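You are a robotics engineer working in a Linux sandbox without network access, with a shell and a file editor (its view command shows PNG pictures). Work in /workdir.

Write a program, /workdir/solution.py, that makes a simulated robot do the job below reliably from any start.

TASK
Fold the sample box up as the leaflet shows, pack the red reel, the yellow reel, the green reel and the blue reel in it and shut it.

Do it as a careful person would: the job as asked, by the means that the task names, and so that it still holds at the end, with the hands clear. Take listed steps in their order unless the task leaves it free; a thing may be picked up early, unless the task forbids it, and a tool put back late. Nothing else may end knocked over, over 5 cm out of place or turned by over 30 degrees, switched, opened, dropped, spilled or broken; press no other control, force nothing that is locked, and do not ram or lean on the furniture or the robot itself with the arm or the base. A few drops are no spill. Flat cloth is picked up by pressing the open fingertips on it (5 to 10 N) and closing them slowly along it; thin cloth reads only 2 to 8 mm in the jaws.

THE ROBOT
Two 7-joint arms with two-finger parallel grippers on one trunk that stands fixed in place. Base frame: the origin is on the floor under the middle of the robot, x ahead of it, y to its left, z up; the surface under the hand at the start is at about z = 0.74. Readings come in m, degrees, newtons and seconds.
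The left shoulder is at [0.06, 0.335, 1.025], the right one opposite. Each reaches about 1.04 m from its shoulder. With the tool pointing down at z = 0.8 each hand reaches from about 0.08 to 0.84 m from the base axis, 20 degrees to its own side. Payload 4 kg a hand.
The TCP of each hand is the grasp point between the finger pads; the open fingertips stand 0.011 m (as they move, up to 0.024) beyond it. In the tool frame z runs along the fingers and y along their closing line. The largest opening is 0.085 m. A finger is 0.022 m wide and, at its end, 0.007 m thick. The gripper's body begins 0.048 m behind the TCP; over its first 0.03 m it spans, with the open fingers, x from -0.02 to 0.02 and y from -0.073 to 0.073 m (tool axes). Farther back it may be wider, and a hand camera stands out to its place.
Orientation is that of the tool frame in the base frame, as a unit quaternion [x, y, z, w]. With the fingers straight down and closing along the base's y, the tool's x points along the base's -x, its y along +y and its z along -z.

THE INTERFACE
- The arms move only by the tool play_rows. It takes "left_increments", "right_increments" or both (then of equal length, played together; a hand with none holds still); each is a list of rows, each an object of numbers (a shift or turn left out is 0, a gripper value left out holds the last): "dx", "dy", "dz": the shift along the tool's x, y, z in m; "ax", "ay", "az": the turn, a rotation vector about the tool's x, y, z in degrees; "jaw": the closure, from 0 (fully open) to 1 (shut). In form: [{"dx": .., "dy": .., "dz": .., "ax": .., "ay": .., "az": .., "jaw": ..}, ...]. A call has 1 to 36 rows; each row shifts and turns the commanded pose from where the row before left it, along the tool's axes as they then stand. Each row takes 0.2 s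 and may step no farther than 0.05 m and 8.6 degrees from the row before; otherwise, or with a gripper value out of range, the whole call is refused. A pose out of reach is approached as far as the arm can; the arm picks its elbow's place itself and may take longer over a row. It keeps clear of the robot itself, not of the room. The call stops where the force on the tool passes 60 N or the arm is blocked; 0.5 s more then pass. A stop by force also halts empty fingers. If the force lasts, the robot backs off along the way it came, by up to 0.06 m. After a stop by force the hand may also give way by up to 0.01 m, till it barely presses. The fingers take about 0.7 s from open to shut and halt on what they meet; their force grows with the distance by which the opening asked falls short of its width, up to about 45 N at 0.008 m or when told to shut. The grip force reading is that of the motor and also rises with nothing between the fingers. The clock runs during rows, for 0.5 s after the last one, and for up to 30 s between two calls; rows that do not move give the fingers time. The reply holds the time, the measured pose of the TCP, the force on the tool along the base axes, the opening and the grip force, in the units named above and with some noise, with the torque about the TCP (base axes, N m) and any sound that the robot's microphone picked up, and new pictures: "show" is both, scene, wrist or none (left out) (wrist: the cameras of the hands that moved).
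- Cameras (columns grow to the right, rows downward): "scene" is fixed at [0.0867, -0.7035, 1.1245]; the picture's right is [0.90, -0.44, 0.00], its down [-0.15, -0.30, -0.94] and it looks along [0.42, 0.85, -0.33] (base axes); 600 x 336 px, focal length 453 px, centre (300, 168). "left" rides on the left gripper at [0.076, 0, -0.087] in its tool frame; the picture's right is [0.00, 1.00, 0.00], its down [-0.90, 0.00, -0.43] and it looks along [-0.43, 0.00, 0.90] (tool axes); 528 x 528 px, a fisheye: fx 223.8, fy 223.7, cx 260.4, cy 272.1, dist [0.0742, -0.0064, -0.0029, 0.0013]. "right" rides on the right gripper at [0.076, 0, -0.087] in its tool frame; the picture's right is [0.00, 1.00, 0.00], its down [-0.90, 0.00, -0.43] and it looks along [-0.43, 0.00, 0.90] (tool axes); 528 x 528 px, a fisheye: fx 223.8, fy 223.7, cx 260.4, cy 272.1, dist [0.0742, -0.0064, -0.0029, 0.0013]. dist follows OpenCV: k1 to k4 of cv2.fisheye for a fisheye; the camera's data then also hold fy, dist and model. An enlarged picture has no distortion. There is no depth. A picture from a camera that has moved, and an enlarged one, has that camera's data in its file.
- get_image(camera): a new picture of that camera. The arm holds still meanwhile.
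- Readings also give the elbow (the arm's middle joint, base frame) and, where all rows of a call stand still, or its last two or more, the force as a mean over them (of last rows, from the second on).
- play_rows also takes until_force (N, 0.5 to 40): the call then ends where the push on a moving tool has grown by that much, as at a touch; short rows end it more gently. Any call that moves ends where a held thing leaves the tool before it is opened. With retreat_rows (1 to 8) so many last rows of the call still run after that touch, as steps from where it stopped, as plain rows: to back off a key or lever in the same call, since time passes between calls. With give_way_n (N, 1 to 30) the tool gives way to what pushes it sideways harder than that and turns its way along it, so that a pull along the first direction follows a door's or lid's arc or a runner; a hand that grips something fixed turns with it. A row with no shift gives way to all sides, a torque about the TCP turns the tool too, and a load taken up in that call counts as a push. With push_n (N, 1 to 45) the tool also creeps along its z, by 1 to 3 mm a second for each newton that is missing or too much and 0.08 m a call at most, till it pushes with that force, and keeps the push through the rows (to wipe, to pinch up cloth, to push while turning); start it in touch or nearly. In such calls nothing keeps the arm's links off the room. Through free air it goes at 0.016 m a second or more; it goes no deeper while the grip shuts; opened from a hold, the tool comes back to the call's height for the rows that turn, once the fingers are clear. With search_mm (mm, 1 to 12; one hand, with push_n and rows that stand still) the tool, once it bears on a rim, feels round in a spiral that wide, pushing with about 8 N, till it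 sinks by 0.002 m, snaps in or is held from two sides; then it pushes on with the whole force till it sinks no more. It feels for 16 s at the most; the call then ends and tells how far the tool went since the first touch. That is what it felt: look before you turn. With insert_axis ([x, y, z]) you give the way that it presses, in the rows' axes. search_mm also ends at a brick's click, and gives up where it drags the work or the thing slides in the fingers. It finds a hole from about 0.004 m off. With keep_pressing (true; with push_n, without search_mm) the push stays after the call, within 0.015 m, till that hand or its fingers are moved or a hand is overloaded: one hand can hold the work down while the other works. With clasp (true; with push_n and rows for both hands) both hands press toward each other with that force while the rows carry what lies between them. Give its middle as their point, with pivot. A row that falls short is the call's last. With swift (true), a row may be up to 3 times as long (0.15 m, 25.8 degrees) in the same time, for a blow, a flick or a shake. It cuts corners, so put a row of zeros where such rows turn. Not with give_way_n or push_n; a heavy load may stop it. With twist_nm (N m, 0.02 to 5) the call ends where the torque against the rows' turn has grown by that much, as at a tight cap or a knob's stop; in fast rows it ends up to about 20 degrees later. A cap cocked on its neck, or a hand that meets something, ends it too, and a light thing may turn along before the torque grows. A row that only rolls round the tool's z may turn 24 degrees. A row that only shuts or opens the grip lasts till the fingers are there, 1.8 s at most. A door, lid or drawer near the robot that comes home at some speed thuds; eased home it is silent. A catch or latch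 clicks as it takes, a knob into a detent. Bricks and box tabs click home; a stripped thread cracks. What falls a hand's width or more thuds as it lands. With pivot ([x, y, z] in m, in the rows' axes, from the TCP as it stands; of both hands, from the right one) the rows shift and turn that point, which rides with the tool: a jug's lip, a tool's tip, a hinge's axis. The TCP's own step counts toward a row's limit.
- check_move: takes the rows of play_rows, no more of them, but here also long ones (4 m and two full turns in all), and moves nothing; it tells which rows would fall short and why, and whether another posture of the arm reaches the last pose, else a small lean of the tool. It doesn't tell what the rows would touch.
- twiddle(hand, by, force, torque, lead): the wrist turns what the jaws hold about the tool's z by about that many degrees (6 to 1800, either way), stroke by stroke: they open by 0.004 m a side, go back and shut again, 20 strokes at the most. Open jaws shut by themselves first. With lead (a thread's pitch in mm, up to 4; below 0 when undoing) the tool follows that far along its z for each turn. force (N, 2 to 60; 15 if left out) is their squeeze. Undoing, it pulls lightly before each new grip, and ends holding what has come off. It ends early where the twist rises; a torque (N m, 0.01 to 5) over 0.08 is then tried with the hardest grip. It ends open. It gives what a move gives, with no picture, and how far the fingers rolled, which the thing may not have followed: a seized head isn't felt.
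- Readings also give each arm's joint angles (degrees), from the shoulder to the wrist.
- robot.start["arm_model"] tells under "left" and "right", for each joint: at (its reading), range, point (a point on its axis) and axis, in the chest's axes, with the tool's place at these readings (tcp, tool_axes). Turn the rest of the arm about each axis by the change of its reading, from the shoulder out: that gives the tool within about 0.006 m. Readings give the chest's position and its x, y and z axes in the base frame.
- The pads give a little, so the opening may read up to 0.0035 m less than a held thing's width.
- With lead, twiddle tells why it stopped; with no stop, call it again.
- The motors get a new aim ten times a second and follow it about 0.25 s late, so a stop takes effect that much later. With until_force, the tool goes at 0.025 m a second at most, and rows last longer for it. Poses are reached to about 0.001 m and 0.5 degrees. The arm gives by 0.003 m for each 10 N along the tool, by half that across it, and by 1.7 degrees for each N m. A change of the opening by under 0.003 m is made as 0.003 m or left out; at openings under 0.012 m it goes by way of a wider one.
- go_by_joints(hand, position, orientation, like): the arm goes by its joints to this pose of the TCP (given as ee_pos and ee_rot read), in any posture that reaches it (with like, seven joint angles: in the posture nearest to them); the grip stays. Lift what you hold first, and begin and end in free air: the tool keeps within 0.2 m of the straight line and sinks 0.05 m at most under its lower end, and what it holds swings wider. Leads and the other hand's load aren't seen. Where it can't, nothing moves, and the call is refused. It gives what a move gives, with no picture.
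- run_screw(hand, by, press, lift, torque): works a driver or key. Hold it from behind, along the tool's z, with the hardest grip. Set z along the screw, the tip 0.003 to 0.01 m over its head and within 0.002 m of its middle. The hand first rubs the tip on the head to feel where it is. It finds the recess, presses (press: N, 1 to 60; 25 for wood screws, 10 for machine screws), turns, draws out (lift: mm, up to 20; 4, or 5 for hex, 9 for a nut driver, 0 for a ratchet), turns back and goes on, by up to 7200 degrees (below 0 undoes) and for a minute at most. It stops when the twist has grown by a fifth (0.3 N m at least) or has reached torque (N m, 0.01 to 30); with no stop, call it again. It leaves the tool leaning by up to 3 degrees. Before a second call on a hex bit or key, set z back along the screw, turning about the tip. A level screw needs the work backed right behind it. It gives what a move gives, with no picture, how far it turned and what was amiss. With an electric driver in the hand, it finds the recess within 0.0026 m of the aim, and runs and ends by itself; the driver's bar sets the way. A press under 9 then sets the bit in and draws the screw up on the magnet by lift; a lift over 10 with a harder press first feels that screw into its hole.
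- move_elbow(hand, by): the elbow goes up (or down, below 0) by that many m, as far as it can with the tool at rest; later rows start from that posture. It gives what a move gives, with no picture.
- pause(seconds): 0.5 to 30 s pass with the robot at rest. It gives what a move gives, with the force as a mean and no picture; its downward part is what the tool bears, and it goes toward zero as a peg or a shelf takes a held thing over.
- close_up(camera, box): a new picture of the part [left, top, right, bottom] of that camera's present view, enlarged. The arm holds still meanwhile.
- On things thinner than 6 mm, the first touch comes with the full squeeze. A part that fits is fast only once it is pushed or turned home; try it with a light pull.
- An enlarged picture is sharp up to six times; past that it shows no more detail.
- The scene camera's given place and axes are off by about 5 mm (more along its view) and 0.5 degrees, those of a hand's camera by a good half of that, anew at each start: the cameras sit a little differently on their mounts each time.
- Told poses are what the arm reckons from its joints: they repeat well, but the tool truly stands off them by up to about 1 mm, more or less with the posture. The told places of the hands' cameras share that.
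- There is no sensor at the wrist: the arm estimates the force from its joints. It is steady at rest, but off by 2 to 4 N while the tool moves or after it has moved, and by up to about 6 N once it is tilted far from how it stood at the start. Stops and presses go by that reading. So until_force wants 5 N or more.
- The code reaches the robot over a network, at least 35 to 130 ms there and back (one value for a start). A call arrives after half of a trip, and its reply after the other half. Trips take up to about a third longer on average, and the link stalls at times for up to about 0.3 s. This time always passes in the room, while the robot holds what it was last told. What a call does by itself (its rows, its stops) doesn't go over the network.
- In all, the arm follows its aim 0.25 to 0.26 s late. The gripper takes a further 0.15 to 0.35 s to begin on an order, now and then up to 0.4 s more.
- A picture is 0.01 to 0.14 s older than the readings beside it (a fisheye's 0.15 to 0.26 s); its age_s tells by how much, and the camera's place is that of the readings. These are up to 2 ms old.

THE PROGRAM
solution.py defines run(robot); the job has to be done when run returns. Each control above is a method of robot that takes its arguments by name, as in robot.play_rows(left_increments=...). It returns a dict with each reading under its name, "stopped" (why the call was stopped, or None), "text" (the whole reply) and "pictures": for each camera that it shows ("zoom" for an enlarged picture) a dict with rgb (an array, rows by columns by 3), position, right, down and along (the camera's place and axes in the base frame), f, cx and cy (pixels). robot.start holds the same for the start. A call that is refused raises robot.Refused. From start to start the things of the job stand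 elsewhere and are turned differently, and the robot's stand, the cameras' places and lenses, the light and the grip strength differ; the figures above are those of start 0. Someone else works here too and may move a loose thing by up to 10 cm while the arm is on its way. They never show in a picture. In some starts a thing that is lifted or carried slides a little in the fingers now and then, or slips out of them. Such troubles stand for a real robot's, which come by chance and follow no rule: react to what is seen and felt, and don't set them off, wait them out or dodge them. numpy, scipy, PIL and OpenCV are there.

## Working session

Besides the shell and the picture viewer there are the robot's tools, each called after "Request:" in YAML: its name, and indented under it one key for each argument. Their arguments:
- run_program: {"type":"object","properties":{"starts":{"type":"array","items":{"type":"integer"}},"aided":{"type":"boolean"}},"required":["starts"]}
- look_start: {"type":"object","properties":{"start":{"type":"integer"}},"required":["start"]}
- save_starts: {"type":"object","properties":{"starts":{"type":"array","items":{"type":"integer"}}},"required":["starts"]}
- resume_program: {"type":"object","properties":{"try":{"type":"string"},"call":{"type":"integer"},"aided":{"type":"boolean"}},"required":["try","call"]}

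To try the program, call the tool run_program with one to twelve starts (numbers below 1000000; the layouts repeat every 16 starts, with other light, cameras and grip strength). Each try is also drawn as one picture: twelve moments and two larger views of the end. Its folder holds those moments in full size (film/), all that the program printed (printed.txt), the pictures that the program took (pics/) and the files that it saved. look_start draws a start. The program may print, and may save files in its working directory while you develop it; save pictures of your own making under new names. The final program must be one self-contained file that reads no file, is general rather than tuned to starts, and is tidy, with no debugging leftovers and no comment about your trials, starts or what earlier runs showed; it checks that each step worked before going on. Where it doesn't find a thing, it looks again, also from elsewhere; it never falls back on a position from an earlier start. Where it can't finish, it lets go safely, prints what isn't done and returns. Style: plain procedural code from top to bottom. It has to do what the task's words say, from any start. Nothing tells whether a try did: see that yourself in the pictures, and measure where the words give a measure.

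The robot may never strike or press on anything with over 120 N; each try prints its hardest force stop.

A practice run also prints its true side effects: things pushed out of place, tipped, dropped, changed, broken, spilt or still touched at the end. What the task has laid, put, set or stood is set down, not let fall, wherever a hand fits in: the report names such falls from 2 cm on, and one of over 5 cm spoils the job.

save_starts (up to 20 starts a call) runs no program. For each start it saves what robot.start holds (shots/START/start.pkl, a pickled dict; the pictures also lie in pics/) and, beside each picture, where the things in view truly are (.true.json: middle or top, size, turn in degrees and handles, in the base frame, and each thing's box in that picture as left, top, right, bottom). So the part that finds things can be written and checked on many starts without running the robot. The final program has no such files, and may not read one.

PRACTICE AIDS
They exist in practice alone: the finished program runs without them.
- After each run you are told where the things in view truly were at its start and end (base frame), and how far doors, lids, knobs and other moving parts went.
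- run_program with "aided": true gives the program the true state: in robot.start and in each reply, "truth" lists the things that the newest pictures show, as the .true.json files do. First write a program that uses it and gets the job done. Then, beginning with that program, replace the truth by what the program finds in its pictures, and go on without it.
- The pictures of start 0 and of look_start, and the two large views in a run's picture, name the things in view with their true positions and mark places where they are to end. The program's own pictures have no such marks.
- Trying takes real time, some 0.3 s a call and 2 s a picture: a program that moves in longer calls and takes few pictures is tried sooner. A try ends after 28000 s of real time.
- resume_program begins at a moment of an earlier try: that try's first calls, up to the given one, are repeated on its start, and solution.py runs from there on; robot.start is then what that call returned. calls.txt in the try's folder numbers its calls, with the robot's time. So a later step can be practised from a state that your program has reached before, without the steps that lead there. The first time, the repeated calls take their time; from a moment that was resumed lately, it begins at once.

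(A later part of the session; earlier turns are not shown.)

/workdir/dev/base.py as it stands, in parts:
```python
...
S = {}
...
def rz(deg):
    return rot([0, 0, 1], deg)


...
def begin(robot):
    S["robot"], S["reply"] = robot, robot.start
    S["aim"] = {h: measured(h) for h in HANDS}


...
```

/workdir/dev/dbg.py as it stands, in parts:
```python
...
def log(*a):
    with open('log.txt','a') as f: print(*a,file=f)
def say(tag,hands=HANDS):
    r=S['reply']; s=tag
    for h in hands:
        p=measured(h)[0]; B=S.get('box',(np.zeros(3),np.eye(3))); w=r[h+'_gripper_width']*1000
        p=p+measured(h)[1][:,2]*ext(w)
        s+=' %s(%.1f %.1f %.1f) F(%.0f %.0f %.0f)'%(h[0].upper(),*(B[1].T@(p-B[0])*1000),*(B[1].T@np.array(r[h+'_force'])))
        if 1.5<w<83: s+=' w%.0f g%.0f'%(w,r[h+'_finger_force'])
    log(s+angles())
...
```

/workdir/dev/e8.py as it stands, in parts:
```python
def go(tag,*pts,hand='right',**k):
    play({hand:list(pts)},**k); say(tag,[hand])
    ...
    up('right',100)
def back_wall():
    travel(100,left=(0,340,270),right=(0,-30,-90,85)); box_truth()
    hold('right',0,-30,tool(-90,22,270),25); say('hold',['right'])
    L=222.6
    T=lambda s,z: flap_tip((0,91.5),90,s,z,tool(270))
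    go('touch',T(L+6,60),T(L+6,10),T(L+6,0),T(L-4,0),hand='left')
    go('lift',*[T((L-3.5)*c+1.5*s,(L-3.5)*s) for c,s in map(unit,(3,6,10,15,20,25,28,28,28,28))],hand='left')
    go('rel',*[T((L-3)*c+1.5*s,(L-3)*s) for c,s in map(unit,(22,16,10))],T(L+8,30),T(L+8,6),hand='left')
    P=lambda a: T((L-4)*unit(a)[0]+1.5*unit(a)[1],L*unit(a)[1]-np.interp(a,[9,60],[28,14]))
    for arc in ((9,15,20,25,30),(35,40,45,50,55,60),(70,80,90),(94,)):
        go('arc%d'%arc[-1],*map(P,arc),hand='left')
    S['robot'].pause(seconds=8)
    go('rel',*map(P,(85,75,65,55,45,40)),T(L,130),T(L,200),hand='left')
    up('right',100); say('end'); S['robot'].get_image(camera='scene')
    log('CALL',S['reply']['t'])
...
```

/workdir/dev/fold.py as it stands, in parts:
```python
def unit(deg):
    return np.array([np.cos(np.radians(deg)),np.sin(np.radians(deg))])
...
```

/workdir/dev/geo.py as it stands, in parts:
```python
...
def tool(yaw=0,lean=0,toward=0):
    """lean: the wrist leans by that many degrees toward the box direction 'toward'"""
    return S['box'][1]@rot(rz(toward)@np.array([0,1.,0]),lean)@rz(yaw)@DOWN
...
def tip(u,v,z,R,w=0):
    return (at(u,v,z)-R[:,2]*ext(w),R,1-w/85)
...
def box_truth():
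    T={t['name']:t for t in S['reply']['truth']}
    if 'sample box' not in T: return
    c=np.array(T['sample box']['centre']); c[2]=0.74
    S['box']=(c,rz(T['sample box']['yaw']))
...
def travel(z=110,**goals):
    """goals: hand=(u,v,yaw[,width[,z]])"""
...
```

View /workdir/pics/m.png

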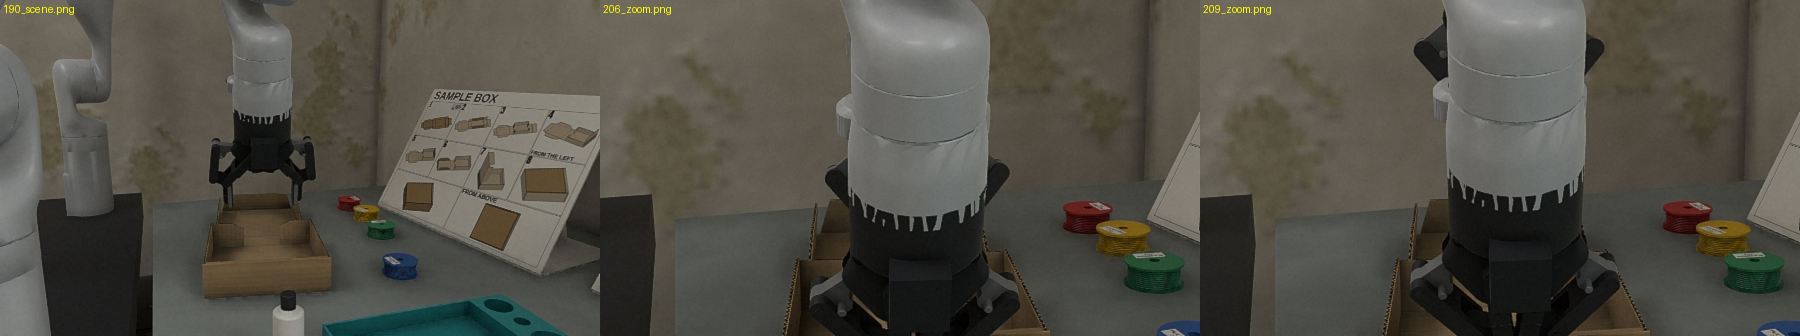

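```bash
cd /workdir; sed -n '124,140p' runs/044_start7/calls.txt | tr '\n' ';'; python - <<'EOF'
s=open('dev/e8.py').read()
a=s.index("def back_wall")
s=s[:a]+'''def edge(v,z,lean=0):
    """left tip: its bottom edge on the -v side at (v,z); the wrist leans toward +v"""
    c,s=unit(lean)
    return tip(0,v+11*c,z-11*s,tool(270,lean,90))
def pin():
    R=tool(-270,15,270)
    go('pin',tip(0,-98,100,R),tip(0,-98,62,R),tip(0,-98,62,R))
    go('pin',tip(0,-98,42,R),step=0.004)
def chain(b,l,d):
    return np.array([91.5,1.5])+48.2*unit(b)+d*unit(b+l)+1.5*unit(b+l-90)
def back_wall():
    travel(100,left=(0,340,270),right=(0,-98,-270)); box_truth()
    pin()
    L=174.4
    go('touch',edge(139.7+L+6,60),edge(139.7+L+6,10),edge(139.7+L+6,0),edge(139.7+L-5,0),hand='left')
    go('lift',*[edge(139.7+(L-5)*c+1.5*s,(L-4)*s) for c,s in map(unit,(3,6,10,15,20,25,30,35,40,40,40,40))],hand='left')
    go('rel',edge(300,105),edge(325,90),edge(325,12,15),hand='left'); S['robot'].get_image(camera='left')
    P=lambda b,l,dz: edge(*(chain(b,l,174)-dz*unit(75)),15)
    go('arc',P(0,14,30),P(2,20,30),P(6,25,29),P(12,28,28),hand='left')
    go('arc',P(20,30,26),P(28,30,24),P(36,30,22),P(45,30,22),hand='left')
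    for b,l,d in ((55,30,130),(65,28,100),(75,26,70),(85,24,45),(92,26,35)):
        go('b%d'%b,edge(*chain(b,l,d),15),hand='left')
    S['robot'].pause(seconds=8); S['robot'].close_up(camera='scene',box=[150,60,370,260])
    go('rel',*[edge(*chain(b,l,d),15) for b,l,d in ((80,20,60),(70,18,100),(60,16,140),(50,15,155),(40,15,160))],edge(270,170,10),edge(270,230),hand='left')
    go('unpin',tip(0,-98,56,tool(-270,15,270)),tip(0,-98,110,tool(-270))); S['robot'].get_image(camera='scene')
    log('CALL',S['reply']['t'])
def shut():
    pin()
    go('arc',edge(270,160,10),*[edge(*chain(b,l,d),10) for b,l,d in ((45,15,155),(55,18,155),(65,22,150),(75,26,145),(85,30,140))],hand='left')
    for l in (35,45,55,65,75,80,85,90,94):
        go('lid%d'%l,edge(*chain(90,l,np.interp(l,[35,90],[125,135])),np.interp(l,[35,80],[10,0])),hand='left')
    S['robot'].pause(seconds=10); say('dwell',['left'])
    go('rel',*[edge(-43,z) for z in (52,56,62,70,80,100,150)],hand='left')
    go('unpin',tip(0,-98,56,tool(-270,15,270)),tip(0,-98,140,tool(-270)))
    S['robot'].pause(seconds=5); say('end',[])
    S['robot'].close_up(camera='scene',box=[150,130,370,280])
def run(robot):
    begin(robot); S['box']=(np.array([0.359,-0.086,0.74]),rz(-10)); box_truth(); back_wall(); shut()
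'''
open('dev/e8.py','w').write(s)
EOF
./mk base dbg geo fold e8
```

```text
124 350.4 s play_rows;125 352.8 s play_rows;126 353.8 s play_rows;127 354.5 s play_rows;128 355.3 s play_rows;129 356.9 s play_rows;130 359.3 s play_rows;131 360.1 s play_rows;132 364.3 s play_rows;133 374.9 s pause;134 378.4 s play_rows;135 379.8 s play_rows;136 386.0 s play_rows;137 388.2 s play_rows;138 390.5 s play_rows;139 391.3 s play_rows;140 393.1 s play_rows;
```

```bash
cd /workdir; ls; ls dev; cat mk lg; cat dev/base.py dev/dbg.py dev/geo.py dev/fold.py
```

```text
dev
lg
mk
mont.py
pics
runs
shots
solution.py
start0
t1.py
t2.py
t3.py
t4.py
base.py
dbg.py
e1.py
e2.py
e3.py
e4.py
e5.py
e6.py
e6b.py
e7.py
e8.py
fold.py
geo.py
m.py
ortho.py
span.py
x.py
#!/bin/sh
cd /workdir; cat $(for n in "$@"; do echo dev/$n.py; done) > solution.py; python -c "import ast;ast.parse(open('solution.py').read())"
#!/bin/bash
cat $(ls -d /workdir/runs/* | tail -1)/log.txt
import numpy as np
import cv2
from scipy.spatial.transform import Rotation as Rot

HANDS = ("left", "right")
S = {}
DOWN = np.array([[-1.0, 0, 0], [0, 1, 0], [0, 0, -1]])


def rot(axis, deg):
    axis = np.asarray(axis, float)
    return Rot.from_rotvec(axis / np.linalg.norm(axis) * np.radians(deg)).as_matrix()


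def rz(deg):
    return rot([0, 0, 1], deg)


def measured(hand):
    r = S["reply"]
    return np.array(r[hand + "_ee_pos"], float), Rot.from_quat(r[hand + "_ee_rot"]).as_matrix()


def begin(robot):
    S["robot"], S["reply"] = robot, robot.start
    S["aim"] = {h: measured(h) for h in HANDS}


def between(a, b, t):
    turn = Rot.from_matrix(a[1].T @ b[1]).as_rotvec()
    return a[0] + (b[0] - a[0]) * t, a[1] @ Rot.from_rotvec(turn * t).as_matrix()


def next_rows(paths, step, turn):
    """Up to 36 rows from the commanded poses on; with each, the pose reached and the waypoints done."""
    rows = {h: [] for h in paths}
    trail = []
    last = {h: S["aim"][h] for h in paths}
    for k, goals in enumerate(zip(*paths.values())):
        goals, first = dict(zip(paths, goals)), last
        n = 1
        for h, goal in goals.items():
            angle = np.degrees(Rot.from_matrix(first[h][1].T @ goal[1]).magnitude())
            n = max(n, int(np.ceil(max(np.linalg.norm(goal[0] - first[h][0]) / step, angle / turn) - 1e-6)))
        for i in range(1, n + 1):
            poses = {h: between(first[h], goals[h], i / n) for h in paths}
            for h, (p, R) in poses.items():
                shift = last[h][1].T @ (p - last[h][0])
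                angles = Rot.from_matrix(last[h][1].T @ R).as_rotvec(degrees=True)
                row = dict(zip(("dx", "dy", "dz", "ax", "ay", "az"), map(float, np.r_[shift, angles])))
                if len(goals[h]) > 2:
                    row["jaw"] = float(goals[h][2])
                rows[h].append(row)
            last = poses
            trail.append((poses, k + (i == n)))
            if len(trail) == 36:
                return rows, trail
    return rows, trail


def play(paths, step=0.04, turn=8.0, carrying=False, **options):
    """paths: {hand: [(p, R) or (p, R, jaw), ...]} of equal length"""
    while True:
        rows, trail = next_rows(paths, step, turn)
        r = S["reply"] = S["robot"].play_rows(**{h + "_increments": rows[h] for h in paths}, **options)
        note(r)
        poses, done = trail[-1]
        for h in paths:
            first, (p, R) = S["aim"][h][0], poses[h]
            if r["stopped"] and "row's line" in r["text"]:
                line = (p - first) / np.linalg.norm(p - first)
                S["aim"][h] = (first + line * (line @ (measured(h)[0] - first)), R)
            elif r["stopped"] or h + " hand out of reach" in r["text"]:
                S["aim"][h] = measured(h)
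            else:
                S["aim"][h] = (p, R)
        if r["stopped"]:
            if carrying or "left the tool" not in r["text"]:
                return r
            row = int(r["text"].split("stopped in row")[1].split()[0])
            done = trail[row - 2][1] if row > 1 else 0
        paths = {h: path[done:] for h, path in paths.items()}
        if not len(paths[h]):
            return r


SHORT={'right side':'RS','left side':'LS','right front ear':'RFE','left front ear':'LFE','right back ear':'RBE','left back ear':'LBE','front wall':'FW','wall top':'WT','inner wall':'IW','back wall':'BW','lid':'LID','lid flap':'LF','right lid wing':'RW','left lid wing':'LW'}
LAST={}
def angles(r=None):
    r=r or S['reply']
    T={t['name']:t for t in r.get('truth',[])}
    s=''
    for k,v in SHORT.items():
        if 'sample box '+k in T:
            a=T['sample box '+k]['now']
            if abs(a-LAST.get(v,0))>=1.5: s+=' %s=%.0f'%(v,a); LAST[v]=a
    if 'sample box' in T:
        b=T['sample box']; q=(b['centre'][0],b['centre'][1],b['centre'][2],b['yaw'],b['tilt'])
        if 'box' not in LAST or np.any(np.abs(np.subtract(q,LAST['box']))>[0.0011,0.0011,0.0011,0.5,0.5]): s+=' box%s'%(q,); LAST['box']=q
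    return s
def log(*a):
    with open('log.txt','a') as f: print(*a,file=f)
def say(tag,hands=HANDS):
    r=S['reply']; s=tag
    for h in hands:
        p=measured(h)[0]; B=S.get('box',(np.zeros(3),np.eye(3))); w=r[h+'_gripper_width']*1000
        p=p+measured(h)[1][:,2]*ext(w)
        s+=' %s(%.1f %.1f %.1f) F(%.0f %.0f %.0f)'%(h[0].upper(),*(B[1].T@(p-B[0])*1000),*(B[1].T@np.array(r[h+'_force'])))
        if 1.5<w<83: s+=' w%.0f g%.0f'%(w,r[h+'_finger_force'])
    log(s+angles())
def note(r):
    extra=[l for l in r['text'].split('\n') if not l.startswith(('t:','left_','right_','chest','left joints','right joints','stops so','picture','scene','left:','right:','truth')) and 'as much as was asked' not in l and l.strip()]
    if extra: log('   #t%.0f'%r['t'],[e[:200] for e in extra])

def at(u,v,z):
    return S['box'][0]+S['box'][1]@np.array([u,v,z])/1000
def tool(yaw=0,lean=0,toward=0):
    """lean: the wrist leans by that many degrees toward the box direction 'toward'"""
    return S['box'][1]@rot(rz(toward)@np.array([0,1.,0]),lean)@rz(yaw)@DOWN
def ext(w):
    return np.interp(w,[0,8,17,34,51,68,85],[24,24.3,24.3,23.2,20.5,16.7,11])/1000
def tip(u,v,z,R,w=0):
    return (at(u,v,z)-R[:,2]*ext(w),R,1-w/85)
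def loc(hand):
    return S['box'][1].T@(measured(hand)[0]-S['box'][0])*1000
def force(hand):
    return np.array(S['reply'][hand+'_force'])
def now(n):
    return {t['name']:t for t in S['reply']['truth']}['sample box '+n]['now']
def shift(hand,d,**k):
    p,R=S['aim'][hand]
    return play({hand:[(p+d,R)]},**k)
def hold(hand,u,v,R,n=42,w=85,z=70):
    play({hand:[tip(u,v,z,R,w),tip(u,v,35,R,w)]},step=0.02,turn=4)
    play({hand:[tip(u,v,12,R,w),tip(u,v,-5,R,w)]},step=0.005)
    S['touch',hand]=tip(u,v,4,R,w)[:2]
    for k in range(5):
        f=force(hand)
        if abs(f[2]-n)<2.5: break
        shift(hand,np.array([f[0]/3000,f[1]/3000,-(n-f[2])/2600]),step=0.005)
def up(hand,z=90):
    p,R=S.pop(('touch',hand),S['aim'][hand])
    play({hand:[(p+[0,0,0.003],R),(np.array([p[0],p[1],0.74+z/1000+0.024]),R)]})
def box_truth():
    T={t['name']:t for t in S['reply']['truth']}
    if 'sample box' not in T: return
    c=np.array(T['sample box']['centre']); c[2]=0.74
    S['box']=(c,rz(T['sample box']['yaw']))
def yaw_of(hand):
    R=S['box'][1].T@S['aim'][hand][1]
    y=np.degrees(np.arctan2(-R[1,0]-R[0,1],-R[0,0]+R[1,1]))
    j=S['reply'][hand+'_joint angles'][6]
    guess=145-j-20 if hand=='left' else j-142+20
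    return y+360*np.round((guess-y)/360)
def travel(z=110,**goals):
    """goals: hand=(u,v,yaw[,width[,z]])"""
    paths={}
    for h,g in goals.items():
        u,v,yaw=g[:3]; w=g[3] if len(g)>3 else 0; zz=g[4] if len(g)>4 else z
        y0=yaw_of(h); p0=S['aim'][h][0]; p1,R1,jaw=tip(u,v,zz,tool(yaw),w)
        paths[h]=[(p0+(p1-p0)*t,tool(y0+(yaw-y0)*t),jaw) for t in (1/3,2/3,1)]
    return play(paths,step=0.045,turn=8.5)

def unit(deg):
    return np.array([np.cos(np.radians(deg)),np.sin(np.radians(deg))])
def other(hand):
    return 'left' if hand=='right' else 'right'
def flap_tip(hinge,out,s,z,R):
    """closed tip whose leading face stands s beyond the hinge point, in direction out"""
    p=np.array(hinge)+unit(out)*(s+11)
    return tip(p[0],p[1],z,R)
def crack(hand,hinge,out,L,R,I=16,arc=(12,24,36,48),counter=0.4):
    T=lambda s,z: flap_tip(hinge,out,s,z,R)
    play({hand:[T(L+5,70),T(L+5,8),T(L+5,3),T(L+5,-0.7)]})
    hp,hR=S['aim'][other(hand)]
    d=S['box'][1]@np.r_[unit(out),0]/1000*I*counter
    path=[T(L-I*k/3,-0.7-k*0.3) for k in (0,1,2,3,3)]
    held=[(hp+d*k/3,hR) for k in (0,1,2,3,3)]
    for a in arc:
        c,s=unit(a)
        path.append(T((L-I)*c,(L-I*0.6)*s)); held.append((hp+d*c,hR))
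    play({hand:path,other(hand):held}); say('crack I%d'%I)
    play({hand:[T(L+5,L*s*0.7)],other(hand):[(hp,hR)]}); say(' rel',[])
def fold(hand,hinge,out,L,R,peak,r=33,dwell=10):
    T=lambda s,z: flap_tip(hinge,out,s,z,R)
    def pt(a):
        c,s=unit(a); return T(r*c-2*s,1.5+r*s)
    path=[T(L+3,0.5),T(L-1,0.3),T(L-5,0.3)]
    for a in list(range(15,91,10)):
        c,s=unit(a)
        path.append(T(L*c+1.5*s-np.interp(a,[15,50,80],[8,6,3]),min(1.5+L*s-1.5*c-np.interp(a,[15,50,80],[7,8,14]),r+1.5)))
    path+=[pt(a) for a in np.linspace(95,peak,6)]
    play({hand:path+path[-1:]}); say('fold%d'%peak,[hand])
    S['robot'].pause(seconds=dwell)
    play({hand:[pt(a) for a in np.linspace(peak,75,8)]+[T(18,r+1.5),T(18,75)]}); say(' rel',[])
def ear(hand,su,sv,R,peak,dwell=10,z=14,r=36):
    def pt(e,z=z):
        c,s=unit(e)
        along=np.array([-s,c]); normal=np.array([c,s])
        p=np.array([np.interp(e,[0,90],[94,87.5]),88.4])+along*r+normal*(1.5+np.abs(normal)@[11,9.5])
        return tip(su*p[0],sv*p[1],z,R)
    play({hand:[pt(-45,80),pt(-45)]+[pt(a) for a in np.linspace(-30,peak,15)]+[pt(peak)]}); say('ear%d'%peak,[hand])
    S['robot'].pause(seconds=dwell)
    play({hand:[pt(a) for a in np.linspace(peak,70,6)]+[pt(70,80)]}); say(' rel',[])
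def upright(hand,su,R):
    T=lambda s,z: tip(su*(97.5+s),0,z,R)
    play({hand:[T(14,80),T(14,38),T(-1,38),T(-1,38)]}); say('upright',[hand])
    S['robot'].pause(seconds=8)
    play({hand:[T(5,38),T(14,38),T(14,80)]}); say(' rel',[])
```

```bash
cd /workdir; cat dev/e4.py dev/e6.py dev/e6b.py dev/e7.py dev/e8.py
```

```text
def part1():
    RL=tool(0); RR=tool(-180)
    travel(left=(-50,0,0,85),right=(150,0,-180))
    hold('left',-45,0,tool(0,10,180),42); say('hold',['left'])
    crack('right',(86.5,0),0,48.5,RR,16)
    fold('right',(86.5,0),0,48.5,RR,178)
    up('left')
    travel(90,left=(-150,0,0),right=(60,0,-180,85)); box_truth()
    hold('right',45,0,tool(-180,10,0),42); say('hold',['right'])
    crack('left',(-86.5,0),180,48.5,RL,16)
    fold('left',(-86.5,0),180,48.5,RL,178)
    ear('left',-1,1,RL,149)
    ear('left',-1,-1,RL,149)
    upright('left',-1,RL)
    up('right')
    travel(90,left=(-60,0,0,85),right=(150,0,-180)); box_truth()
    hold('left',-45,0,tool(0,10,180),42); say('hold',['left'])
    ear('right',1,1,RR,149)
    ear('right',1,-1,RR,149)
    upright('right',1,RR)
    up('left')
    travel(left=(0,45,270,85,120),right=(0,-215,-90)); box_truth()
    log('CALL',S['reply']['t'])
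def part2():
    hold('left',0,45,tool(270,12,90),42); say('hold',['left'])
    L=101.5
    crack('right',(0,-91.5),270,L,tool(-90),13,(7,14,21))
    T=lambda s,z: flap_tip((0,-91.5),270,s,z,tool(-90))
    path=[T(L+4,0.5),T(L-5,0.3)]
    for a in (15,25,35,45,60,75,90,100):
        c,s=unit(a)
        path.append(T((L-5)*c+1.5*s,min((L-3)*s-6,75)))
    play({'right':path}); say('up',['right'])
    S['robot'].pause(seconds=8)
    play({'right':[T(10,75),T(40,75),T(80,75)]}); say('rel',['right'])
    travel(right=(0,-185,-180,0,75))
    R=tool(-180)
    def go(tag,*pts,**k):
        play({'right':[tip(0,v,z,R,w) for v,z,w in pts]},**k); say(tag,['right'])
    go('a90',(-150,72,0),(-130,70,0),(-102,67,0))
    for f in (20,40,60,75,90):
        c,s=unit(f); r=np.interp(f,[0,90],[20,15])
        k=np.interp(f,[55,75],[1,0])
        go('roll%d'%f,(-90.5+r*s-1.5*c-3-6.5*k+3*c,49.6+r*c+1.5*s-3*k-3*s,0))
    go('crease',(-80,40,0))
    S['robot'].pause(seconds=6)
    go('slide',(-78,49,0),(-50,50,0))
    go('open',*[(-50-w/2,51,w) for w in (14,14,28,28,42,42,54,54)])
    go('d2',(-74,44,48),(-75,36,44),(-77,28,36))
    go('d3',(-79,21,30),(-80,17,26))
    go('pinch',*[(-80-8*min(1,k/6),17+k*1.2,max(5,26-3*k)) for k in range(1,11)])
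    go('pinch2',(-88,32,5),(-88,35,5))
    go('seat',(-88,20,5),(-88,14,5))
    go('ease',(-88,14,14),(-88,14,14),(-88,10,14))
    S['robot'].pause(seconds=3)
    go('rel',(-88,14,30),(-88,14,30),(-88,14,30),(-88,14,30),(-88,70,30))
    go('top',(-88,70,0),(-88,56,0))
    go('press',(-88,50,0))
    go('press',(-88,42,0))
    S['robot'].pause(seconds=8)
    go('rel',(-88,80,0))
    up('left'); say('end',[])

def go(tag,*pts,**k):
    play({'right':list(pts)},**k); say(tag,['right'])
def E(v,z):
    """leading (+v) bottom edge"""
    return tip(0,v-11,z,tool(-90))
def B(v,z):
    """trailing (-v) bottom edge"""
    return tip(0,v+11,z,tool(-90))
def raise_front():
    hold('left',0,45,tool(270,25,90),44); say('hold',['left'])
    L=101.5; R=tool(-90)
    crack('right',(0,-91.5),270,L,R,13,(7,14,21))
    path=[E(-91.5-L-4,0.5),E(-91.5-L+5,0.3)]
    for a in (15,25,35,45,55,65,75,85):
        c,s=unit(a)
        path.append(E(-91.5-(L-5)*c-1.5*s,(L-3)*s-7))
    go('up',*path)
    log('CALL',S['reply']['t'])
def roll_in():
    go('roll',*[E(-88+38*s-1.5*c,51+38*c+1.5*s) for c,s in map(unit,(10,20,30,40,50,60,70,78))])
    for a,r in ((0,21),(15,23),(30,26),(45,32),(55,40)):
        c,s=unit(a)
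        go('down%d'%a,B(-85+r*c+1.5*s-2*s,50-r*s+1.5*c-3*c))
    go('floor',B(-61,10),B(-61,3))
    log('CALL',S['reply']['t'])
    for v,z in ((-70,3.3),(-76,3.5),(-80,4.5),(-84,6),(-88,7.5),(-92,9),(-92,11)):
        go('push',B(v,z))
    go('seat',B(-90,2))
    S['robot'].pause(seconds=8); say('dwell',['right'])
    go('rel',B(-86,3)); go('rel',B(-84,3)); go('rel',B(-82,3)); go('rel',B(-80,4),B(-70,8),B(-60,20),B(-60,80))
    S['robot'].pause(seconds=8); say('end',['right'])
def run(robot):
    begin(robot); box_truth(); raise_front(); roll_in()

def BL(v,z,lean):
    c,s=unit(lean)
    return tip(0,v+11*c,z-11*s,tool(-90,lean,90))
def run(robot):
    begin(robot); S['box']=(np.array([0.376,0.011,0.74]),rz(-9))
    for v,z,l in ((-70,3.3,0),(-76,3.5,0),(-80,4.5,0),(-84,6,2),(-88,8.5,5),(-92,11,8),(-95,13,8)):
        go('push',BL(v,z,l))
    go('ease',BL(-91,13,8))
    go('seat',BL(-91,5,8))
    go('rel',BL(-86,6,8)); go('rel',BL(-82,6,8),B(-76,6),B(-70,8),B(-70,65))
    go('top',B(-99,65),B(-99,54))
    for z in (48,44,40,36):
        go('press',B(-99,z))
    for k in range(2):
        robot.pause(seconds=10); say('dwell',['right'])
    go('rel',B(-99,46),B(-99,50),B(-99,54),B(-99,80))
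    for k in range(2):
        robot.pause(seconds=10); say('end',['right'])

def go(tag,*pts,hand='right',**k):
    play({hand:list(pts)},**k); say(tag,[hand])
def drag():
    R=tool(-90)
    up('left',110)
    go('drag',tip(0,-50,80,R),tip(0,-60,22,R),tip(0,-70,22,R),*[tip(0,-72-10*k,22,R) for k in range(11)],tip(0,-165,22,R),tip(0,-160,100,R))
    box_truth()
def lid_parts(pw,pf):
    RL=tool(0); RR=tool(-180)
    travel(110,left=(-55,205,0,85),right=(60,20,-180)); travel(110,right=(145,205,-180)); box_truth()
    hold('left',-55,205,tool(0),42); say('hold',['left'])
    crack('right',(82,205),0,42,RR,16)
    fold('right',(82,205),0,42,RR,pw,r=30)
    up('left')
    travel(90,left=(-145,205,0),right=(55,205,-180,85)); box_truth()
    hold('right',55,205,tool(-180),42); say('hold',['right'])
    crack('left',(-82,205),180,42,RL,16)
    fold('left',(-82,205),180,42,RL,pw,r=30)
    up('right')
    travel(100,left=(-100,370,135),right=(0,215,-270,85)); travel(100,left=(0,375,270)); box_truth()
    log('CALL',S['reply']['t'])
    hold('right',0,215,tool(-270,8,270),42); say('hold',['right'])
    crack('left',(0,312.6),90,42.4,tool(270),16)
    fold('left',(0,312.6),90,42.4,tool(270),pf,r=30)
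    up('right',100)
    log('CALL',S['reply']['t'])
def back_wall():
    travel(100,left=(0,340,270),right=(0,-20,-270,85)); box_truth()
    hold('right',0,-20,tool(-270),30); say('hold',['right'])
    L=222.6
    T=lambda s,z: flap_tip((0,91.5),90,s,z,tool(270))
    go('touch',T(L+6,60),T(L+6,0.5),T(L-3,0.5),hand='left')
    for arc in ((3,6,10),(15,20,25,30),(40,50,60),(70,80,90),(93,)):
        go('arc%d'%arc[-1],*[T((L-3)*unit(a)[0]+1.5*unit(a)[1],(L-3)*unit(a)[1]+0.5-np.interp(a,[30,60,90],[0,10,15])) for a in arc],hand='left')
    S['robot'].pause(seconds=8)
    go('rel',*[T((L-5)*c+1.5*s,(L-3)*s-12) for c,s in map(unit,(80,70,60,50,40,35))],T(L,130),T(L,200),hand='left')
    up('right',100); say('end')
def run(robot):
    begin(robot); S['box']=(np.array([0.377,0.010,0.74]),rz(-9)); drag(); lid_parts(160,168); back_wall()

def go(tag,*pts,hand='right',**k):
    play({hand:list(pts)},**k); say(tag,[hand])
def lid_flap(pf):
    hold('right',0,205,tool(-270,14,270),42); say('hold',['right'])
    crack('left',(0,312.6),90,42.4,tool(270),16)
    fold('left',(0,312.6),90,42.4,tool(270),pf,r=30)
    up('right',100)
def edge(v,z,lean=0):
    """left tip: its bottom edge on the -v side at (v,z); the wrist leans toward +v"""
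    c,s=unit(lean)
    return tip(0,v+11*c,z-11*s,tool(270,lean,90))
def pin():
    R=tool(-270,15,270)
    go('pin',tip(0,-98,100,R),tip(0,-98,62,R),tip(0,-98,62,R))
    go('pin',tip(0,-98,42,R),step=0.004)
def chain(b,l,d):
    return np.array([91.5,1.5])+48.2*unit(b)+d*unit(b+l)+1.5*unit(b+l-90)
def back_wall():
    travel(100,left=(0,340,270),right=(0,-98,-270)); box_truth()
    pin()
    L=174.4
    go('touch',edge(139.7+L+6,60),edge(139.7+L+6,10),edge(139.7+L+6,0),edge(139.7+L-5,0),hand='left')
    go('lift',*[edge(139.7+(L-5)*c+1.5*s,(L-4)*s) for c,s in map(unit,(3,6,10,15,20,25,30,35,40,40,40,40))],hand='left')
    go('rel',edge(300,105),edge(325,90),edge(325,12,15),hand='left'); S['robot'].get_image(camera='left')
    P=lambda b,l,dz: edge(*(chain(b,l,174)-dz*unit(75)),15)
    go('arc',P(0,14,30),P(2,20,30),P(6,25,29),P(12,28,28),hand='left')
    go('arc',P(20,30,26),P(28,30,24),P(36,30,22),P(45,30,22),hand='left')
    for b,l,d in ((55,30,130),(65,28,100),(75,26,70),(85,24,45),(92,26,35)):
        go('b%d'%b,edge(*chain(b,l,d),15),hand='left')
    S['robot'].pause(seconds=8); S['robot'].close_up(camera='scene',box=[150,60,370,260])
    go('rel',*[edge(*chain(b,l,d),15) for b,l,d in ((80,20,60),(70,18,100),(60,16,140),(50,15,155),(40,15,160))],edge(270,170,10),edge(270,230),hand='left')
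    go('unpin',tip(0,-98,56,tool(-270,15,270)),tip(0,-98,110,tool(-270))); S['robot'].get_image(camera='scene')
    log('CALL',S['reply']['t'])
def shut():
    pin()
    go('arc',edge(270,160,10),*[edge(*chain(b,l,d),10) for b,l,d in ((45,15,155),(55,18,155),(65,22,150),(75,26,145),(85,30,140))],hand='left')
    for l in (35,45,55,65,75,80,85,90,94):
        go('lid%d'%l,edge(*chain(90,l,np.interp(l,[35,90],[125,135])),np.interp(l,[35,80],[10,0])),hand='left')
    S['robot'].pause(seconds=10); say('dwell',['left'])
    go('rel',*[edge(-43,z) for z in (52,56,62,70,80,100,150)],hand='left')
    go('unpin',tip(0,-98,56,tool(-270,15,270)),tip(0,-98,140,tool(-270)))
    S['robot'].pause(seconds=5); say('end',[])
    S['robot'].close_up(camera='scene',box=[150,130,370,280])
def run(robot):
    begin(robot); S['box']=(np.array([0.359,-0.086,0.74]),rz(-10)); box_truth(); back_wall(); shut()
```

Request:
resume_program:
  try: "044_start7"
  call: 135
  aided: true

```text
start 7: the program ran to its end; ended at 448 s after 36 calls; force stops 1, the hardest at 60 N; side effects: none; picture: runs/045_start7/film.png
truly, at the start (base frame, m): sample box middle [0.371, 0.014, 0.741], turned -8.0 degrees; red reel middle [0.618, 0.178, 0.751], turned 93.0 degrees; sample box inside top [0.372, 0.016, 0.743], turned -8.0 degrees; yellow reel middle [0.621, 0.096, 0.751], turned -72.0 degrees; green reel middle [0.604, -0.005, 0.751], turned 173.0 degrees; blue reel middle [0.554, -0.167, 0.751], turned -87.0 degrees; sample box right lid wing middle [0.502, 0.227, 0.741], turned to 0.0 degrees (shut 90.0, open 0.0); sample box right back ear middle [0.497, 0.113, 0.741], turned to 0.0 degrees (shut 90.0, open 0.0); sample box lid middle [0.402, 0.238, 0.741],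 turned to 0.0 degrees (shut 90.0, open 0.0); sample box back wall middle [0.387, 0.129, 0.741], turned to -0.0 degrees (shut 90.0, open 0.0); sample box lid flap middle [0.417, 0.343, 0.741], turned to 0.0 degrees (shut 90.0, open 0.0); sample box right side middle [0.481, -0.001, 0.741], turned to 0.0 degrees (shut 90.0, open 0.0); sample box left lid wing middle [0.303, 0.255, 0.741], turned to 0.0 degrees (shut 90.0, open 0.0); sample box left back ear middle [0.278, 0.143, 0.741], turned to 0.0 degrees (shut 90.0, open 0.0); sample box right front ear middle [0.465, -0.118, 0.741], turned to -0.0 degrees (shut 90.0, open 0.0); alcohol bottle middle [0.325, -0.345, 0.783], turned -90.0 degrees
truly, at the end (base frame, m): sample box middle [0.359, -0.1, 0.741], turned -10.0 degrees; red reel middle [0.618, 0.178, 0.751], turned 93.0 degrees; sample box inside top [0.36, -0.099, 0.743], turned -10.0 degrees; yellow reel middle [0.621, 0.096, 0.751], turned -72.0 degrees; green reel middle [0.604, -0.005, 0.751], turned 173.0 degrees; blue reel middle [0.554, -0.167, 0.751], turned -87.0 degrees; sample box wall top middle [0.344, -0.188, 0.789], turned to 91.1 degrees (shut 90.0, open 0.0); sample box front wall middle [0.343, -0.191, 0.766], turned to 89.4 degrees (shut 90.0, open 0.0); sample box left side middle [0.274, -0.085, 0.766], turned to 90.5 degrees (shut 90.0, open 0.0); sample box right side middle [0.444, -0.115, 0.766], turned to 90.6 degrees (shut 90.0, open 0.0); alcohol bottle middle [0.325, -0.345, 0.783], turned -90.0 degrees; sample box left back ear middle [0.316, -0.005, 0.765], turned to 93.8 degrees (shut 90.0, open 0.0); sample box right back ear middle [0.433, -0.024, 0.765], turned to 90.0 degrees (shut 90.0, open 0.0); sample box left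 lid wing middle [0.309, 0.076, 0.833], turned to 94.5 degrees (shut 90.0, open 0.0); sample box right lid wing middle [0.467, 0.048, 0.833], turned to 94.8 degrees (shut 90.0, open 0.0); sample box lid flap middle [0.394, 0.098, 0.903], turned to 102.0 degrees (shut 90.0, open 0.0)
truly, parts that move: sample box right lid wing turns from 90 (shut) to 0 (open) degrees: 0 at the start, 0 to 107 on the way, 94.8 at the end; sample box right back ear turns from 90 (shut) to 0 (open) degrees: 0 at the start, 0 to 150.8 on the way, 90 at the end; sample box lid turns from 90 (shut) to 0 (open) degrees: 0 at the start, 0 to 114.9 on the way, 59.3 at the end; sample box back wall turns from 90 (shut) to 0 (open) degrees: -0 at the start, -0.2 to 17.7 on the way, 3.6 at the end; sample box lid flap turns from 90 (shut) to 0 (open) degrees: 0 at the start, 0 to 170.4 on the way, 102 at the end; sample box right side turns from 90 (shut) to 0 (open) degrees: 0 at the start, 0 to 90.7 on the way, 90.6 at the end; sample box left lid wing turns from 90 (shut) to 0 (open) degrees: 0 at the start, 0 to 104.2 on the way, 94.5 at the end; sample box left back ear turns from 90 (shut) to 0 (open) degrees: 0 at the start, 0 to 154.7 on the way, 93.8 at the end
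```

```bash
cd /workdir; ./lg
```

```text
pin R(-1.2 -98.3 62.6) F(0 0 1) RS=91 LS=91 LBE=93 FW=89 WT=92 LF=102 RW=95 LW=94 box(0.359, -0.087, 0.742, -10.0, 0)
pin R(-0.4 -97.5 48.6) F(-1 -2 17)
touch L(-0.6 324.7 0.1) F(-1 9 3)
lift L(-0.1 284.9 110.2) F(-1 8 4) LID=38
rel L(-0.7 336.7 9.0) F(-1 1 3) LID=8
   #t393 ['stopped in row 3 (right hand): the force on the tool passed its limit at 60 N (the readings are from after the stop); the commanded pose is now the measured one']
arc L(0.3 313.6 27.0) F(0 1 2) LID=11 box(0.359, -0.093, 0.742, -10.0, 0)
arc L(0.2 178.4 177.8) F(1 2 0) LID=54 box(0.359, -0.099, 0.744, -10.0, 2)
b55 L(0.4 144.5 166.5) F(-1 3 3) BW=18 LID=70 box(0.359, -0.099, 0.742, -10.0, 0)
b65 L(-0.5 120.2 142.3) F(-0 3 3) BW=15 LID=82
b75 L(-0.4 106.6 114.3) F(-1 5 6) RBE=98 LBE=98 LID=91
b85 L(-0.3 95.5 90.1) F(1 3 3) RBE=135 LBE=139 BW=14 LID=103 RW=105 LW=103 box(0.359, -0.101, 0.741, -10.0, 0)
b92 L(-0.3 87.3 79.2) F(-1 3 6) RBE=151 LBE=155 BW=10 LID=115 RW=107
rel L(0.1 283.3 230.2) F(-2 1 2) RBE=90 LBE=94 BW=4 LID=63
unpin R(0.9 -98.8 117.0) F(1 -0 1) LW=94
CALL 412.6
pin R(0.3 -98.4 69.4) F(-1 1 2)
pin R(0.3 -97.7 52.0) F(-1 -0 13)
arc L(-0.2 50.2 174.8) F(1 2 3) RW=95
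lid35 L(-0.4 32.9 150.6) F(1 1 2)
lid45 L(0.2 15.2 139.2) F(-1 0 2)
lid55 L(0.5 0.4 123.5) F(-1 2 1)
lid65 L(0.0 -13.0 104.7) F(0 3 4)
lid75 L(-0.2 -24.0 85.8) F(-1 3 2)
lid80 L(0.1 -27.1 75.2) F(0 4 6)
lid85 L(0.9 -27.9 66.0) F(-2 8 6) LID=61 box(0.359, -0.101, 0.743, -10.0, 1)
lid90 L(0.7 -28.7 52.8) F(-2 10 7)
lid94 L(0.7 -29.2 44.0) F(0 10 7)
dwell L(0.7 -29.2 44.0) F(0 10 7)
rel L(0.0 -30.4 149.8) F(-0 1 2) box(0.359, -0.101, 0.741, -10.0, 0)
   #t442 ['right hand out of reach, approached as far as the arm can: row 3 (row 3: the arm would meet the other arm; short by 0.005 m and 1.0 degrees)']
unpin R(-0.4 -100.4 112.4) F(1 -5 -4)
end
```

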